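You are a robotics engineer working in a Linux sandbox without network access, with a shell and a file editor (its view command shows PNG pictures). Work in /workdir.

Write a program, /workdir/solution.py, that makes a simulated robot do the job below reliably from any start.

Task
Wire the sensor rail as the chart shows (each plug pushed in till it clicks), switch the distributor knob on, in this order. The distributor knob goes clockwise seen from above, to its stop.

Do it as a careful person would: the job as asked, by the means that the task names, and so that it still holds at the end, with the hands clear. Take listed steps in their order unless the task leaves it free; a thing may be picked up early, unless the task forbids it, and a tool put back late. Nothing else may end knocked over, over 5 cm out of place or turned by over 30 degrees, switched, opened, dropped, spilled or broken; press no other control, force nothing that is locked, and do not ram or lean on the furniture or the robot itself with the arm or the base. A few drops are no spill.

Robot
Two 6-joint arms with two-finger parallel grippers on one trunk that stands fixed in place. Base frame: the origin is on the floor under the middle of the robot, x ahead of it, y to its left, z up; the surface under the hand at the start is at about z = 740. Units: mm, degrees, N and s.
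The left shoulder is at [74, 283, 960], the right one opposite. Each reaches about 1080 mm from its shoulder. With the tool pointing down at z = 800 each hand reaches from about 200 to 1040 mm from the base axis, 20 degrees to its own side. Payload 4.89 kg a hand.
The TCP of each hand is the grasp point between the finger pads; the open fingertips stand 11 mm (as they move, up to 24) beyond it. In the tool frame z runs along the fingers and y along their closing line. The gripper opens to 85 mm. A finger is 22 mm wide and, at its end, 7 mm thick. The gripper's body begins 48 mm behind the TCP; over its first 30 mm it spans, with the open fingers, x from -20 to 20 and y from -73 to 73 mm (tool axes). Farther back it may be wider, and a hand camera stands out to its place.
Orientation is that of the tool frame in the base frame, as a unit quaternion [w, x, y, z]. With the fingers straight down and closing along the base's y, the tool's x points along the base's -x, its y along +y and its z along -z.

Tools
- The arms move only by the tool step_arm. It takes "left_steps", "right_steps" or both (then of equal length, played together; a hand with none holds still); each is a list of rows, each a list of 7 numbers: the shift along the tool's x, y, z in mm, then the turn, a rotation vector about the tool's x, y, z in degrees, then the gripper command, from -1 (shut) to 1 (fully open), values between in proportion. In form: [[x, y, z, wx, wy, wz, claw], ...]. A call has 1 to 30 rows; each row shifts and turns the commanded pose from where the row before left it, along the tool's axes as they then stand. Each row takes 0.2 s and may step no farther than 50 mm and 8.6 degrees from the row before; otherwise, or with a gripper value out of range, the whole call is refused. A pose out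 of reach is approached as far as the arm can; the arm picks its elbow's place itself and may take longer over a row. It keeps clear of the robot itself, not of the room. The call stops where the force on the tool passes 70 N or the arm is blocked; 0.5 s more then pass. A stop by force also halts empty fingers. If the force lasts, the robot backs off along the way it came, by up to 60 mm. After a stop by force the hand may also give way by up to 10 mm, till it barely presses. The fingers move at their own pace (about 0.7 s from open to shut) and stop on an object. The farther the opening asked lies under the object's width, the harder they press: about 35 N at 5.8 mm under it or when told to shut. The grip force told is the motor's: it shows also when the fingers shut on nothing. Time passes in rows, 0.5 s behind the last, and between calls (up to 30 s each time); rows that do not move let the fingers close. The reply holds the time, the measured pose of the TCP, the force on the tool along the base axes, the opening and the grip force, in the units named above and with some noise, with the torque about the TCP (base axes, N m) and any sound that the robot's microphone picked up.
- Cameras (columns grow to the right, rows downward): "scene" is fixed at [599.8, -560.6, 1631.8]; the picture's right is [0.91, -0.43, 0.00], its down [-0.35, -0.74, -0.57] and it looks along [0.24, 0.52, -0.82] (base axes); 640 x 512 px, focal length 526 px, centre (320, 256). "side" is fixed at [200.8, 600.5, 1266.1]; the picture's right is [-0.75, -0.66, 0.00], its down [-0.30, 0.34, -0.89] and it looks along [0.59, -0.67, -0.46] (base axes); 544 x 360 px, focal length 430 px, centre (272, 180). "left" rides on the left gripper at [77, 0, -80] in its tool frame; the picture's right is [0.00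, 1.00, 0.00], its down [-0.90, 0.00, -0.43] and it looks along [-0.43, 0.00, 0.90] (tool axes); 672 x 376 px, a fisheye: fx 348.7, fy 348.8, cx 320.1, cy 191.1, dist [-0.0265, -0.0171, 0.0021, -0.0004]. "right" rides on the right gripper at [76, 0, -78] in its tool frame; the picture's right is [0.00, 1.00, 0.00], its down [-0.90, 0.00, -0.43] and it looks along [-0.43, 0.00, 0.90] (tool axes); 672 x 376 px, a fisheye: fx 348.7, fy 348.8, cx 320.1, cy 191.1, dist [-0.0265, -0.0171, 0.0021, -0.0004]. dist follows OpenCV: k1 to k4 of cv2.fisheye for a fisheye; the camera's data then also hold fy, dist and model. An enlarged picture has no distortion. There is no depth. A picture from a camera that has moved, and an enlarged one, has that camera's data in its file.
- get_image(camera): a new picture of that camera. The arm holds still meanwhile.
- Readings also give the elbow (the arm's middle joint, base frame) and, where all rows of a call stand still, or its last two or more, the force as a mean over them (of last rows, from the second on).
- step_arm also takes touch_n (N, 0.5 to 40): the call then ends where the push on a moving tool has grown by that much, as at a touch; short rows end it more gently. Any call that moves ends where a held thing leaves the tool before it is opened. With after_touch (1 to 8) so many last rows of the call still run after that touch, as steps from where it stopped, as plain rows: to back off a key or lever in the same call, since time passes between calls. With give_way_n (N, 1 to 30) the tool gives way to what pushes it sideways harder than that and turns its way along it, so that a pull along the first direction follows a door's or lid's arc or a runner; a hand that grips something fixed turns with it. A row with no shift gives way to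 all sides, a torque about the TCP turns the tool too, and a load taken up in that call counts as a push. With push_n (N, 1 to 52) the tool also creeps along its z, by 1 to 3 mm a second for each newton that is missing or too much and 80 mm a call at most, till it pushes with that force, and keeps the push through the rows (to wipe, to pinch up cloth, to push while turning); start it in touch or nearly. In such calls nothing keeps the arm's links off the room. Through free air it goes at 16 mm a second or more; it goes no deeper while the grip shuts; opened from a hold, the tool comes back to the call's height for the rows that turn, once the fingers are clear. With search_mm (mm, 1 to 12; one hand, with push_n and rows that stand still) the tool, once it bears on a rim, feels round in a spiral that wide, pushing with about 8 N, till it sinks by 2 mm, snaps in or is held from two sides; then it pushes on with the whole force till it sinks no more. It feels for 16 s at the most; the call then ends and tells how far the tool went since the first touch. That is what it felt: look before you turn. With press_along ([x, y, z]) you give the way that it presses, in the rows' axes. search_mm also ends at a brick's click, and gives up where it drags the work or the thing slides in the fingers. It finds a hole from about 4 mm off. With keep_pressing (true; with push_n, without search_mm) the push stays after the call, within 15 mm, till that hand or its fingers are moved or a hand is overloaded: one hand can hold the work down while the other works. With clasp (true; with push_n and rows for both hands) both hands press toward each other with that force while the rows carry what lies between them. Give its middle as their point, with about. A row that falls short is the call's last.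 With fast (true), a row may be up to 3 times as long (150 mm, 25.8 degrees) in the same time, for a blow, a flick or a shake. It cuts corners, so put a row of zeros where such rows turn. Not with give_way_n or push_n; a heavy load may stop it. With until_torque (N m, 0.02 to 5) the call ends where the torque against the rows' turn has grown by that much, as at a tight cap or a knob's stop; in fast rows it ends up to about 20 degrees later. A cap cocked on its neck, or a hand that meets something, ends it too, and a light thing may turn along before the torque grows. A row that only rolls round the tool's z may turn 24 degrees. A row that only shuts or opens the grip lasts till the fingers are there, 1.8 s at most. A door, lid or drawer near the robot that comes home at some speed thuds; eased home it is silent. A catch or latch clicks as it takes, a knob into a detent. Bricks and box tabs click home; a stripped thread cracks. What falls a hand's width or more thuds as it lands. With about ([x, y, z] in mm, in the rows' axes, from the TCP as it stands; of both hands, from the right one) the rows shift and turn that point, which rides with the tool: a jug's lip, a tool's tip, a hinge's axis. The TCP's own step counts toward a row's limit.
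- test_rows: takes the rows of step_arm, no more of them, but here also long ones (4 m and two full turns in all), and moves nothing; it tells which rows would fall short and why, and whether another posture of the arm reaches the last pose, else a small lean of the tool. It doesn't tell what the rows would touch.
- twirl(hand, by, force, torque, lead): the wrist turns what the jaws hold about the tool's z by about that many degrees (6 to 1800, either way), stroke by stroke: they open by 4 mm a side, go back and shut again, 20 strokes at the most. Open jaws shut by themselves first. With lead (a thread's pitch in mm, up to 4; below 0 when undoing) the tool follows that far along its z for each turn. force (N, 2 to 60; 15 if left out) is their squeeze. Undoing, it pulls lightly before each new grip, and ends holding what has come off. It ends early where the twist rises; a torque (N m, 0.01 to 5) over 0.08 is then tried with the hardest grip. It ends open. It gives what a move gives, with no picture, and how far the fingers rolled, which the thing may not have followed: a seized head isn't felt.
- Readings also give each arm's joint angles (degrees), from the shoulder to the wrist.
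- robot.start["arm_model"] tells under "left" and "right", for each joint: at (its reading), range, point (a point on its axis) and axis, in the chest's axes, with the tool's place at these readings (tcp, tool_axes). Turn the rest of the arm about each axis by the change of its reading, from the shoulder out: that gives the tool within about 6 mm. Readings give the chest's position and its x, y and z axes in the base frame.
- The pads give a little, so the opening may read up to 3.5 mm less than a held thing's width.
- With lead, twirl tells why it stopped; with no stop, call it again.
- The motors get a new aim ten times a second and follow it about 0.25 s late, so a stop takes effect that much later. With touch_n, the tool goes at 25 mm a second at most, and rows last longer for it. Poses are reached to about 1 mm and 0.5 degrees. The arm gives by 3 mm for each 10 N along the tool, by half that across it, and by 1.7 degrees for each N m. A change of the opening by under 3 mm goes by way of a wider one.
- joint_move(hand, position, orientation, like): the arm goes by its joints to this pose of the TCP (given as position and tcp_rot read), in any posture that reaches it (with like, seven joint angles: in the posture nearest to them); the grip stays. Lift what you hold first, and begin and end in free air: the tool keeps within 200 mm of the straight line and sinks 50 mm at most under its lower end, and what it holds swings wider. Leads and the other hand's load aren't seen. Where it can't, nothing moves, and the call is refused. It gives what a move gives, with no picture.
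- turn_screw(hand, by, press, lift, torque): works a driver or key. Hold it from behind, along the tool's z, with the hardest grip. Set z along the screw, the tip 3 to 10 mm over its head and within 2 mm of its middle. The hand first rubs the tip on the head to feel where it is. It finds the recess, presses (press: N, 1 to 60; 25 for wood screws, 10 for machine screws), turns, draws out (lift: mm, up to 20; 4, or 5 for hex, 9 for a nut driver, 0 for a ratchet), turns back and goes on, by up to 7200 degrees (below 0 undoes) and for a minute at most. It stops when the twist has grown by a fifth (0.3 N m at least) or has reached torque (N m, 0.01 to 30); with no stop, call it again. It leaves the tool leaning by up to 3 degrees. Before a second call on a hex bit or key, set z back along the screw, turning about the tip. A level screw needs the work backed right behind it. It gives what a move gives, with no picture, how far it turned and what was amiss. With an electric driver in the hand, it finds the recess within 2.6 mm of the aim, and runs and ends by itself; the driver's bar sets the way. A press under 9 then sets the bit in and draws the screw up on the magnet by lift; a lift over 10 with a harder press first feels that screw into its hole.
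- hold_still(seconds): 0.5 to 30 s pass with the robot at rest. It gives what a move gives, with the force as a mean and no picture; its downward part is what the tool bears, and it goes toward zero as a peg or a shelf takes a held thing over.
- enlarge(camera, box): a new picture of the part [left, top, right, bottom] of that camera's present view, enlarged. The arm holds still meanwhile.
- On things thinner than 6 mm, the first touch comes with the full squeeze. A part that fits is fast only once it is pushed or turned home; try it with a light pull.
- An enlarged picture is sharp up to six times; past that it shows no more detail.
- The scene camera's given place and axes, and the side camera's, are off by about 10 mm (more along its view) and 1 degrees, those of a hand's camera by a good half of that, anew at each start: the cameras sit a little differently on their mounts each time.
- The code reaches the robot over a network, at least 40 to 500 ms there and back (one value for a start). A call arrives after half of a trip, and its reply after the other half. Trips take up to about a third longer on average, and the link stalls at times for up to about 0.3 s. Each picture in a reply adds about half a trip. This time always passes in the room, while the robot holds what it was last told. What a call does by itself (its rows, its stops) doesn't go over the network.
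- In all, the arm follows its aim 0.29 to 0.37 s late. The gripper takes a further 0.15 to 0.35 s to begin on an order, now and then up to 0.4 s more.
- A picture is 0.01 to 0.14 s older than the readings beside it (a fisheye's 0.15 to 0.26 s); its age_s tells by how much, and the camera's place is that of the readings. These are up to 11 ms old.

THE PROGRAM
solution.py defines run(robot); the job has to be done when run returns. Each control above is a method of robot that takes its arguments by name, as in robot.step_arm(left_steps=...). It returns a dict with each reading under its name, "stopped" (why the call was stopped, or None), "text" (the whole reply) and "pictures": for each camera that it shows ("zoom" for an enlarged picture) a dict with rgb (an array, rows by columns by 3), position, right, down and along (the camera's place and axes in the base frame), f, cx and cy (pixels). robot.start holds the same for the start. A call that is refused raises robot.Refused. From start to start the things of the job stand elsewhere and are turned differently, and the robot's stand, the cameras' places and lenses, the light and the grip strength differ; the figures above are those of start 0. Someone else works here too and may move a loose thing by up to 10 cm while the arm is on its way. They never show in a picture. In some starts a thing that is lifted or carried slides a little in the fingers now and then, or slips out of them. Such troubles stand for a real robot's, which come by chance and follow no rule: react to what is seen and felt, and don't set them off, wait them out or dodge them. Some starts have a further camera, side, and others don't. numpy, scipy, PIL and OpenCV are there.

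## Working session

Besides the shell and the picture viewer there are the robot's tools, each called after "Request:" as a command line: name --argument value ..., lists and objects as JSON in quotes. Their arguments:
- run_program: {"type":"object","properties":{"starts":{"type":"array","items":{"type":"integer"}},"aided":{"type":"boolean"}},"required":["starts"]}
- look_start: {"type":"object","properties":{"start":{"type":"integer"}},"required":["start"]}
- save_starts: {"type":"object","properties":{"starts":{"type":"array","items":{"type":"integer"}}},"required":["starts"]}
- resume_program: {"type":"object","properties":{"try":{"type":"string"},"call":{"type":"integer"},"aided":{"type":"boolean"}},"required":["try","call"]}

Start 0 reads:
clock: 0.0
left_position: [602.5, 341.0, 1128.2]
left_tcp_rot: [0.0, 0.0, 1.0, 0.0]
left_ft_force: [0.4, -0.6, -0.4]
left_wrist_torque: [0.0, 0.0, 0.03]
left_opening: 85.2
left_gripper_force: 0.0
left_joint angles: [-5.9, 5.4, 0.0, 86.6, 91.9, 90.0, -5.9]
left_elbow: [99.8, 418.3, 1383.2]
right_position: [520.6, -207.6, 1137.4]
right_tcp_rot: [0.0, 0.0, 1.0, 0.0]
right_ft_force: [-1.0, 0.2, -0.6]
right_wrist_torque: [0.01, 0.0, 0.01]
right_opening: 85.3
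right_gripper_force: 0.0
right_joint angles: [9.5, -0.3, 0.0, 91.1, 90.8, 90.0, 9.5]
right_elbow: [55.1, -417.4, 1386.4]
chest position: [0.0, -0.1, 959.9]
chest axes: [[1.0, -0.0004, 0.0], [0.0004, 1.0, 0.0], [0.0, 0.0, 1.0]]
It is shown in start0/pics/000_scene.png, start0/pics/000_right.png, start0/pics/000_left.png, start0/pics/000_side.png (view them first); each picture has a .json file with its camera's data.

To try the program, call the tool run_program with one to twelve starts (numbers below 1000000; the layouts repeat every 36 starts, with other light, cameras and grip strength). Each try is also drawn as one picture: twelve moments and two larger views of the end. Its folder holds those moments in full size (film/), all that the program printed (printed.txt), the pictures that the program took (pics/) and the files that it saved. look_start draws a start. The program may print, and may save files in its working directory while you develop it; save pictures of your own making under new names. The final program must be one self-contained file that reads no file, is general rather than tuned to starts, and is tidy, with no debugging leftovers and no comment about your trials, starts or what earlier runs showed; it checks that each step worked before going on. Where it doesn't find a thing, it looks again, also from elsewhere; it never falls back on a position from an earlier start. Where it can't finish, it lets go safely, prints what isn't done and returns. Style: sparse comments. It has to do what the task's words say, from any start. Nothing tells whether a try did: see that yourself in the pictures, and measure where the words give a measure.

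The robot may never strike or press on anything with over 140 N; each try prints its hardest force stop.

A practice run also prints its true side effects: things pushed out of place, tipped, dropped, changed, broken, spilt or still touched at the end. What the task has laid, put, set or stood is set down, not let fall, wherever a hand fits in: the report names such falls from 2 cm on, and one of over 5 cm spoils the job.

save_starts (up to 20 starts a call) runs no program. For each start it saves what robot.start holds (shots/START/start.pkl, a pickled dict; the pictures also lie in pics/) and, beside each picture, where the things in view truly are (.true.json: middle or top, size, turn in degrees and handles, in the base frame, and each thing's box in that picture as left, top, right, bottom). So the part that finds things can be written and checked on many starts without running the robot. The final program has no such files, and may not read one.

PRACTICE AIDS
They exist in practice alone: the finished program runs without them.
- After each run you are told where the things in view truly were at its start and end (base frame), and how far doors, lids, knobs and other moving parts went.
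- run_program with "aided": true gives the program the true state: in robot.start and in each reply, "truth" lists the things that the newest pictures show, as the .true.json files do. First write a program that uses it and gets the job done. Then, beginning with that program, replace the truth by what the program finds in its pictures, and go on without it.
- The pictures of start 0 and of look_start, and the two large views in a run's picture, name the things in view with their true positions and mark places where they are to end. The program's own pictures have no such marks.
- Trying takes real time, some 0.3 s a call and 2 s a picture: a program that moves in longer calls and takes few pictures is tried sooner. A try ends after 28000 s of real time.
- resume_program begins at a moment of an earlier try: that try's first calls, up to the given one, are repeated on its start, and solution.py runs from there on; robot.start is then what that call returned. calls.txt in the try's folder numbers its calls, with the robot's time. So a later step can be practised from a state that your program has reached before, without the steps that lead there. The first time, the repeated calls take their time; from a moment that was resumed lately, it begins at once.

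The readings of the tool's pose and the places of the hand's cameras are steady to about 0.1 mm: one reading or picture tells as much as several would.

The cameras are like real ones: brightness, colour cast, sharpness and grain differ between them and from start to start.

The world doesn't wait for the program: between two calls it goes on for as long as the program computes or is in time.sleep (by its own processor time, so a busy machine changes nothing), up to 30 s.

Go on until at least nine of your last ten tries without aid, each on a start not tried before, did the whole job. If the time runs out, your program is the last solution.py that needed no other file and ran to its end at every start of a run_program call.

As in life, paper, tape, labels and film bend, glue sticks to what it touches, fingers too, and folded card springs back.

```bash
cd /workdir; ls -laR . | head -50; cat start0/pics/*.json; nproc; free -g; python3 -c "import cv2, scipy, numpy; print(cv2.__version__, scipy.__version__, numpy.__version__)"; pip list 2>/dev/null
```

```text
.:
total 16
drwxr-xr-x  4 agent agent 4096 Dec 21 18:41 .
drwxr-xr-x 22 root  root  4096 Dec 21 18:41 ..
drwxr-xr-x  2 agent agent 4096 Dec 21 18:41 pics
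drwxr-xr-x  3 agent agent 4096 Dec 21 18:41 start0

./pics:
total 8
drwxr-xr-x 2 agent agent 4096 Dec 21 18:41 .
drwxr-xr-x 4 agent agent 4096 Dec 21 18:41 ..

./start0:
total 12
drwxr-xr-x 3 agent agent 4096 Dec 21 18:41 .
drwxr-xr-x 4 agent agent 4096 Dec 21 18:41 ..
drwxr-xr-x 2 agent agent 4096 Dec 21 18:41 pics

./start0/pics:
total 1424
drwxr-xr-x 2 agent agent   4096 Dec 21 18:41 .
drwxr-xr-x 3 agent agent   4096 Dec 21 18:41 ..
-rw-r--r-- 1 agent agent    273 Jan  1  1970 000_left.json
-rw-r--r-- 1 agent agent 338222 Jan  1  1970 000_left.png
-rw-r--r-- 1 agent agent    272 Jan  1  1970 000_right.json
-rw-r--r-- 1 agent agent 340773 Jan  1  1970 000_right.png
-rw-r--r-- 1 agent agent    196 Jan  1  1970 000_scene.json
-rw-r--r-- 1 agent agent 455594 Jan  1  1970 000_scene.png
-rw-r--r-- 1 agent agent    196 Jan  1  1970 000_side.json
-rw-r--r-- 1 agent agent 288846 Jan  1  1970 000_side.png
{"position": [525.8, 341.2, 1207.4], "right": [0.0016, 1.0, -0.0006], "down": [0.9018, -0.0012, 0.4321], "along": [0.4321, -0.0013, -0.9018], "f": 348.7, "cx": 320.1, "cy": 191.1, "fy": 348.8, "dist": [-0.0265, -0.0171, 0.0021, -0.0004], "model": "fisheye", "age_s": 0.241}{"position": [445.0, -207.5, 1216.0], "right": [0.0017, 1.0, -0.0002], "down": [0.902, -0.0014, 0.4317], "along": [0.4317, -0.0008, -0.902], "f": 348.7, "cx": 320.1, "cy": 191.1, "fy": 348.8, "dist": [-0.0265, -0.0171, 0.0021, -0.0004], "model": "fisheye", "age_s": 0.201}{"position": [599.8, -560.6, 1631.8], "right": [0.905, -0.4254, 0.0], "down": [-0.3489, -0.7422, -0.5722], "along": [0.2434, 0.5178, -0.8201], "f": 526.0, "cx": 320.0, "cy": 256.0, "age_s": 0.093}{"position": [200.8, 600.5, 1266.1], "right": [-0.7506, -0.6608, 0.0], "down": [-0.3012, 0.3422, -0.8901], "along": [0.5881, -0.668, -0.4559], "f":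 430.3, "cx": 272.0, "cy": 180.0, "age_s": 0.064}2
               total        used        free      shared  buff/cache   available
Mem:               3           0           3           0           0           3
Swap:              0           0           0
4.12.0 1.16.1 2.3.5
```

View /workdir/start0/pics/000_scene.png

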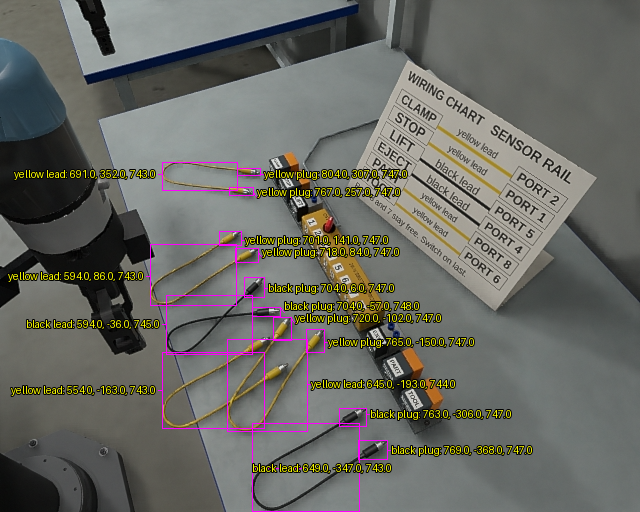

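View /workdir/start0/pics/000_right.png

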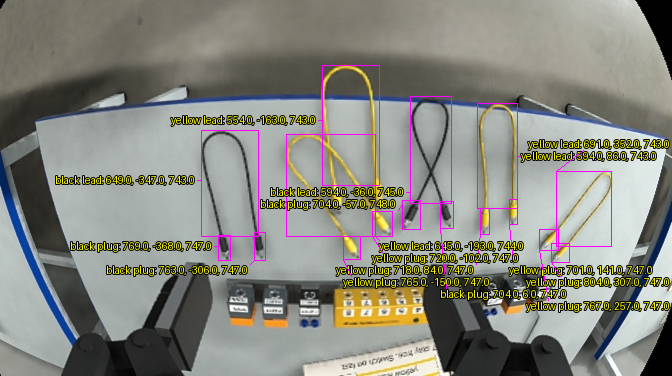

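View /workdir/start0/pics/000_left.png

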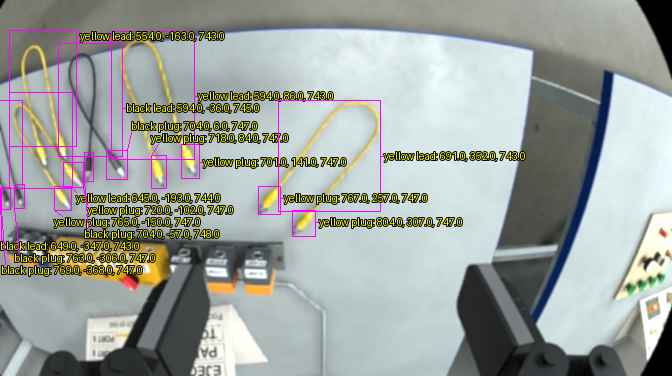

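View /workdir/start0/pics/000_side.png

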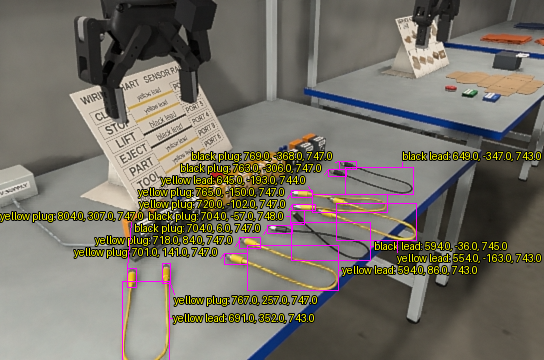

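Request:
save_starts --starts '[0,1,2,3,4,5,6,7,8,9,10,11,12,13,14,15,16,17,18,19]'

```text
shots/0: start.pkl, pics/000_scene.true.json, pics/000_right.true.json, pics/000_left.true.json, pics/000_side.true.json
shots/1: start.pkl, pics/000_scene.true.json, pics/000_right.true.json, pics/000_left.true.json, pics/000_side.true.json
shots/2: start.pkl, pics/000_scene.true.json, pics/000_right.true.json, pics/000_left.true.json, pics/000_side.true.json
shots/3: start.pkl, pics/000_scene.true.json, pics/000_right.true.json, pics/000_left.true.json, pics/000_side.true.json
shots/4: start.pkl, pics/000_scene.true.json, pics/000_right.true.json, pics/000_left.true.json, pics/000_side.true.json
shots/5: start.pkl, pics/000_scene.true.json, pics/000_right.true.json, pics/000_left.true.json, pics/000_side.true.json
shots/6: start.pkl, pics/000_scene.true.json, pics/000_right.true.json, pics/000_left.true.json, pics/000_side.true.json
shots/7: start.pkl, pics/000_scene.true.json, pics/000_right.true.json, pics/000_left.true.json, pics/000_side.true.json
shots/8: start.pkl, pics/000_scene.true.json, pics/000_right.true.json, pics/000_left.true.json, pics/000_side.true.json
shots/9: start.pkl, pics/000_scene.true.json, pics/000_right.true.json, pics/000_left.true.json, pics/000_side.true.json
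shots/10: start.pkl, pics/000_scene.true.json, pics/000_right.true.json, pics/000_left.true.json, pics/000_side.true.json
shots/11: start.pkl, pics/000_scene.true.json, pics/000_right.true.json, pics/000_left.true.json, pics/000_side.true.json
shots/12: start.pkl, pics/000_scene.true.json, pics/000_right.true.json, pics/000_left.true.json, pics/000_side.true.json
shots/13: start.pkl, pics/000_scene.true.json, pics/000_right.true.json, pics/000_left.true.json, pics/000_side.true.json
shots/14: start.pkl, pics/000_scene.true.json, pics/000_right.true.json, pics/000_left.true.json, pics/000_side.true.json
shots/15: start.pkl, pics/000_scene.true.json, pics/000_right.true.json, pics/000_left.true.json, pics/000_side.true.json
shots/16: start.pkl, pics/000_scene.true.json, pics/000_right.true.json, pics/000_left.true.json, pics/000_side.true.json
shots/17: start.pkl, pics/000_scene.true.json, pics/000_right.true.json, pics/000_left.true.json, pics/000_side.true.json
shots/18: start.pkl, pics/000_scene.true.json, pics/000_right.true.json, pics/000_left.true.json, pics/000_side.true.json
shots/19: start.pkl, pics/000_scene.true.json, pics/000_right.true.json, pics/000_left.true.json, pics/000_side.true.json
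```

Request:
save_starts --starts '[20,21,22,23,24,25,26,27,28,29,30,31,32,33,34,35]'

```text
shots/20: start.pkl, pics/000_scene.true.json, pics/000_right.true.json, pics/000_left.true.json, pics/000_side.true.json
shots/21: start.pkl, pics/000_scene.true.json, pics/000_right.true.json, pics/000_left.true.json, pics/000_side.true.json
shots/22: start.pkl, pics/000_scene.true.json, pics/000_right.true.json, pics/000_left.true.json, pics/000_side.true.json
shots/23: start.pkl, pics/000_scene.true.json, pics/000_right.true.json, pics/000_left.true.json, pics/000_side.true.json
shots/24: start.pkl, pics/000_scene.true.json, pics/000_right.true.json, pics/000_left.true.json, pics/000_side.true.json
shots/25: start.pkl, pics/000_scene.true.json, pics/000_right.true.json, pics/000_left.true.json, pics/000_side.true.json
shots/26: start.pkl, pics/000_scene.true.json, pics/000_right.true.json, pics/000_left.true.json, pics/000_side.true.json
shots/27: start.pkl, pics/000_scene.true.json, pics/000_right.true.json, pics/000_left.true.json, pics/000_side.true.json
shots/28: start.pkl, pics/000_scene.true.json, pics/000_right.true.json, pics/000_left.true.json, pics/000_side.true.json
shots/29: start.pkl, pics/000_scene.true.json, pics/000_right.true.json, pics/000_left.true.json, pics/000_side.true.json
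shots/30: start.pkl, pics/000_scene.true.json, pics/000_right.true.json, pics/000_left.true.json, pics/000_side.true.json
shots/31: start.pkl, pics/000_scene.true.json, pics/000_right.true.json, pics/000_left.true.json, pics/000_side.true.json
shots/32: start.pkl, pics/000_scene.true.json, pics/000_right.true.json, pics/000_left.true.json, pics/000_side.true.json
shots/33: start.pkl, pics/000_scene.true.json, pics/000_right.true.json, pics/000_left.true.json, pics/000_side.true.json
shots/34: start.pkl, pics/000_scene.true.json, pics/000_right.true.json, pics/000_left.true.json, pics/000_side.true.json
shots/35: start.pkl, pics/000_scene.true.json, pics/000_right.true.json, pics/000_left.true.json, pics/000_side.true.json
```

```bash
cd /workdir; mkdir -p v; cat > mont.py <<'E'
import pickle,cv2,numpy as np,sys
def load(i): return pickle.load(open(f'shots/{i}/start.pkl','rb'))
for g in range(6):
    ims=[]
    for i in range(g*6,g*6+6):
        s=load(i); im=s['pictures']['scene']['rgb'][:,:,::-1].copy()
        im=cv2.resize(im,(640,512))
        cv2.putText(im,str(i),(5,25),0,0.9,(0,0,255),2); ims.append(im)
    cv2.imwrite(f'v/scene{g}.png',np.vstack([np.hstack(ims[:3]),np.hstack(ims[3:])]))
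for i in range(36):
    s=load(i); p=s['pictures']
    print(i,list(p),p['scene']['rgb'].shape,p['scene']['position'],p['scene']['f'],s['left_position'],s['right_position'],s['chest position'],p['left']['rgb'].shape,p['left']['f'],p['left'].get('model'),p['left']['position']-np.array(s['left_position']))
E
python3 mont.py
```

```text
0 ['scene', 'right', 'left', 'side'] (512, 640, 3) [ 599.8 -560.6 1631.8] 526.0 [602.5, 341.0, 1128.2] [520.6, -207.6, 1137.4] [0.0, -0.1, 959.9] (376, 672, 3) 348.7 fisheye [-76.7   0.2  79.2]
1 ['scene', 'right', 'left', 'side'] (512, 640, 3) [ 861.7 -849.  1658.9] 440.7 [533.4, 173.3, 1144.4] [596.2, -436.1, 1092.2] [-0.1, 0.0, 960.0] (376, 672, 3) 348.7 fisheye [-77.6  -0.1  79.3]
2 ['scene', 'right', 'left', 'side'] (512, 640, 3) [ 269.1 -618.1 1444.7] 629.3 [617.5, 279.8, 1124.4] [531.6, -177.5, 1108.5] [0.1, 0.1, 959.9] (376, 672, 3) 348.7 fisheye [-77.3  -0.1  79.4]
3 ['scene', 'right', 'left', 'side'] (512, 640, 3) [ 434.5 -681.  1510.5] 482.2 [597.0, 240.0, 1139.9] [521.5, -205.4, 1097.2] [-0.1, -0.1, 960.0] (376, 672, 3) 348.7 fisheye [-76.8   0.1  79.2]
4 ['scene', 'right', 'left', 'side'] (512, 640, 3) [ 559.9  370.  1717.6] 649.2 [461.2, 109.8, 1171.1] [547.8, -332.1, 1186.3] [-0.0, 0.0, 959.9] (376, 672, 3) 348.7 fisheye [-76.7   0.2  79.4]
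5 ['scene', 'right', 'left', 'side'] (512, 640, 3) [ 433.6 -801.  1406.9] 499.7 [557.2, 268.6, 1097.6] [507.2, -238.5, 1132.7] [-0.2, 0.1, 960.2] (376, 672, 3) 348.7 fisheye [-76.8   0.1  79.5]
6 ['scene', 'right', 'left', 'side'] (512, 640, 3) [ -29.4 -889.4 1574.1] 703.4 [538.9, 304.3, 1106.7] [531.0, -179.4, 1186.3] [0.1, 0.1, 960.0] (376, 672, 3) 348.7 fisheye [-76.6  -0.1  79.7]
7 ['scene', 'right', 'left', 'side'] (512, 640, 3) [ 704.3 -690.3 1627.2] 520.0 [518.2, 214.1, 1182.5] [506.4, -240.3, 1131.0] [0.1, -0.1, 959.9] (376, 672, 3) 348.7 fisheye [-77.   -0.1  79.3]
8 ['scene', 'right', 'left', 'side'] (512, 640, 3) [ 227.2  156.9 1700.7] 591.1 [528.0, 188.5, 1184.2] [576.8, -308.3, 1156.9] [-0.0, -0.1, 960.2] (376, 672, 3) 348.7 fisheye [-77.2   0.2  79.6]
9 ['scene', 'right', 'left', 'side'] (512, 640, 3) [ 630.8 -720.8 1614.5] 525.4 [535.7, 164.6, 1128.8] [551.1, -254.0, 1182.7] [-0.0, 0.0, 959.9] (376, 672, 3) 348.7 fisheye [-76.7   0.   79.1]
10 ['scene', 'right', 'left', 'side'] (512, 640, 3) [ 185.6 -731.2 1379.1] 558.7 [452.6, 142.1, 1188.7] [500.6, -252.0, 1189.1] [-0.2, -0.1, 959.9] (376, 672, 3) 348.7 fisheye [-77.3   0.1  79.2]
11 ['scene', 'right', 'left', 'side'] (512, 640, 3) [ 916.8  377.4 1698.5] 575.4 [610.0, 256.4, 1118.5] [631.3, -317.7, 1122.1] [-0.0, -0.1, 959.9] (376, 672, 3) 348.7 fisheye [-76.9   0.   79.3]
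12 ['scene', 'right', 'left', 'side'] (512, 640, 3) [ 521.2 1079.2 1641.8] 703.4 [542.2, 307.0, 1084.6] [535.7, -165.2, 1148.9] [0.1, 0.1, 960.0] (376, 672, 3) 348.7 fisheye [-77.    0.1  79.4]
13 ['scene', 'right', 'left', 'side'] (512, 640, 3) [ -81.2 -764.2 1605.2] 703.4 [590.0, 174.1, 1124.2] [499.4, -254.2, 1156.1] [0.0, 0.2, 960.0] (376, 672, 3) 348.7 fisheye [-76.8   0.4  79.1]
14 ['scene', 'right', 'left', 'side'] (512, 640, 3) [ 710.7  568.9 1547.4] 500.8 [532.4, 175.7, 1122.5] [485.6, -279.8, 1175.2] [0.1, -0.2, 959.9] (376, 672, 3) 348.7 fisheye [-77.2   0.2  79. ]
15 ['scene', 'right', 'left', 'side'] (512, 640, 3) [ 202.2 -675.4 1396.1] 537.3 [470.8, 304.6, 1183.6] [535.3, -166.9, 1184.2] [-0.2, -0.1, 960.1] (376, 672, 3) 348.7 fisheye [-77.3  -0.1  79.7]
16 ['scene', 'right', 'left', 'side'] (512, 640, 3) [1163.6  194.4 1677.9] 578.1 [530.8, 179.7, 1190.0] [562.7, -249.6, 1102.0] [0.0, 0.1, 960.1] (376, 672, 3) 348.7 fisheye [-76.8  -0.2  79.5]
17 ['scene', 'right', 'left', 'side'] (512, 640, 3) [ 165.6 -822.7 1394.3] 528.1 [466.1, 87.2, 1166.9] [653.1, -360.1, 1104.8] [-0.0, -0.0, 959.8] (376, 672, 3) 348.7 fisheye [-76.7   0.   79.4]
18 ['scene', 'right', 'left', 'side'] (512, 640, 3) [ 192.4  721.5 1427.1] 596.0 [590.9, 307.6, 1177.8] [528.6, -185.9, 1106.1] [-0.0, -0.2, 960.1] (376, 672, 3) 348.7 fisheye [-76.9  -0.1  79.2]
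19 ['scene', 'right', 'left', 'side'] (512, 640, 3) [ 527.5 -802.6 1480.1] 506.6 [532.3, 176.1, 1092.3] [521.2, -304.3, 1108.4] [0.1, -0.0, 960.1] (376, 672, 3) 348.7 fisheye [-76.9   0.1  79.1]
20 ['scene', 'right', 'left', 'side'] (512, 640, 3) [ 325.  -936.6 1656.8] 703.4 [492.8, 267.1, 1130.9] [459.8, -116.7, 1183.2] [0.1, -0.1, 959.9] (376, 672, 3) 348.7 fisheye [-76.9   0.1  79.4]
21 ['scene', 'right', 'left', 'side'] (512, 640, 3) [ 403.2 -837.  1432.1] 482.8 [456.3, 129.5, 1181.7] [505.9, -241.2, 1134.1] [-0.0, 0.1, 960.0] (376, 672, 3) 348.7 fisheye [-76.9  -0.2  79.7]
22 ['scene', 'right', 'left', 'side'] (512, 640, 3) [ 225.7 1374.5 1819. ] 703.4 [485.3, 280.5, 1128.6] [546.9, -122.4, 1109.0] [0.1, -0.2, 960.1] (376, 672, 3) 348.7 fisheye [-77.1   0.   79.5]
23 ['scene', 'right', 'left', 'side'] (512, 640, 3) [ 333.8 -806.  1595.9] 583.7 [545.1, 131.4, 1097.6] [594.6, -348.9, 1141.1] [0.0, 0.0, 959.9] (376, 672, 3) 348.7 fisheye [-76.9  -0.3  79.5]
24 ['scene', 'right', 'left', 'side'] (512, 640, 3) [ 695.  761. 1476.] 632.4 [555.1, 257.8, 1084.3] [594.7, -225.8, 1101.0] [-0.1, 0.1, 960.1] (376, 672, 3) 348.7 fisheye [-77.2   0.2  79.3]
25 ['scene', 'right', 'left', 'side'] (512, 640, 3) [ 422.4  952.5 1588.5] 703.4 [497.7, 258.2, 1112.2] [536.1, -164.3, 1122.4] [-0.0, 0.0, 959.9] (376, 672, 3) 348.7 fisheye [-77.2   0.   79.5]
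26 ['scene', 'right', 'left', 'side'] (512, 640, 3) [ 685.7  810.2 1791.3] 703.4 [540.3, 149.5, 1175.4] [544.3, -306.1, 1142.5] [0.0, 0.0, 960.0] (376, 672, 3) 348.7 fisheye [-77.    0.   79.5]
27 ['scene', 'right', 'left', 'side'] (512, 640, 3) [  64.9 -711.  1433.7] 619.0 [538.6, 155.5, 1167.0] [646.0, -320.4, 1118.4] [-0.2, 0.1, 960.1] (376, 672, 3) 348.7 fisheye [-77.2   0.   79.6]
28 ['scene', 'right', 'left', 'side'] (512, 640, 3) [ 717.   704.  1414.7] 523.3 [527.5, 190.0, 1136.4] [552.3, -367.8, 1165.0] [0.1, -0.1, 960.1] (376, 672, 3) 348.7 fisheye [-77.    0.3  79.2]
29 ['scene', 'right', 'left', 'side'] (512, 640, 3) [ 318.4  623.7 1393.2] 561.3 [566.7, 246.9, 1144.1] [606.7, -302.6, 1106.7] [-0.1, -0.1, 959.9] (376, 672, 3) 348.7 fisheye [-77.1   0.3  79.6]
30 ['scene', 'right', 'left', 'side'] (512, 640, 3) [ 672.6  662.8 1576.3] 602.3 [542.0, 286.8, 1107.5] [526.7, -191.1, 1139.4] [0.1, 0.1, 959.8] (376, 672, 3) 348.7 fisheye [-76.8  -0.1  79.3]
31 ['scene', 'right', 'left', 'side'] (512, 640, 3) [ 672.8 -448.2 1708.2] 587.1 [659.7, 411.8, 1089.5] [539.6, -152.5, 1147.4] [-0.0, 0.1, 959.9] (376, 672, 3) 348.7 fisheye [-77.    0.2  79.1]
32 ['scene', 'right', 'left', 'side'] (512, 640, 3) [ 256.3  575.6 1439.3] 538.8 [532.8, 174.5, 1184.1] [551.1, -330.9, 1154.2] [0.0, -0.1, 960.0] (376, 672, 3) 348.7 fisheye [-76.9  -0.3  79. ]
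33 ['scene', 'right', 'left', 'side'] (512, 640, 3) [ 101.4  882.9 1600.4] 703.4 [552.2, 306.4, 1157.5] [518.5, -212.6, 1141.5] [-0.0, 0.1, 960.1] (376, 672, 3) 348.7 fisheye [-76.7   0.1  79.5]
34 ['scene', 'right', 'left', 'side'] (512, 640, 3) [  68.9  245.8 1549.3] 632.8 [514.2, 222.9, 1190.7] [513.4, -224.6, 1121.4] [0.0, 0.1, 960.0] (376, 672, 3) 348.7 fisheye [-76.6  -0.3  79.5]
35 ['scene', 'right', 'left', 'side'] (512, 640, 3) [ 312.2  623.3 1401.1] 604.8 [518.6, 212.7, 1133.5] [506.5, -239.5, 1129.7] [0.0, 0.1, 959.9] (376, 672, 3) 348.7 fisheye [-77.    0.3  79.3]
```

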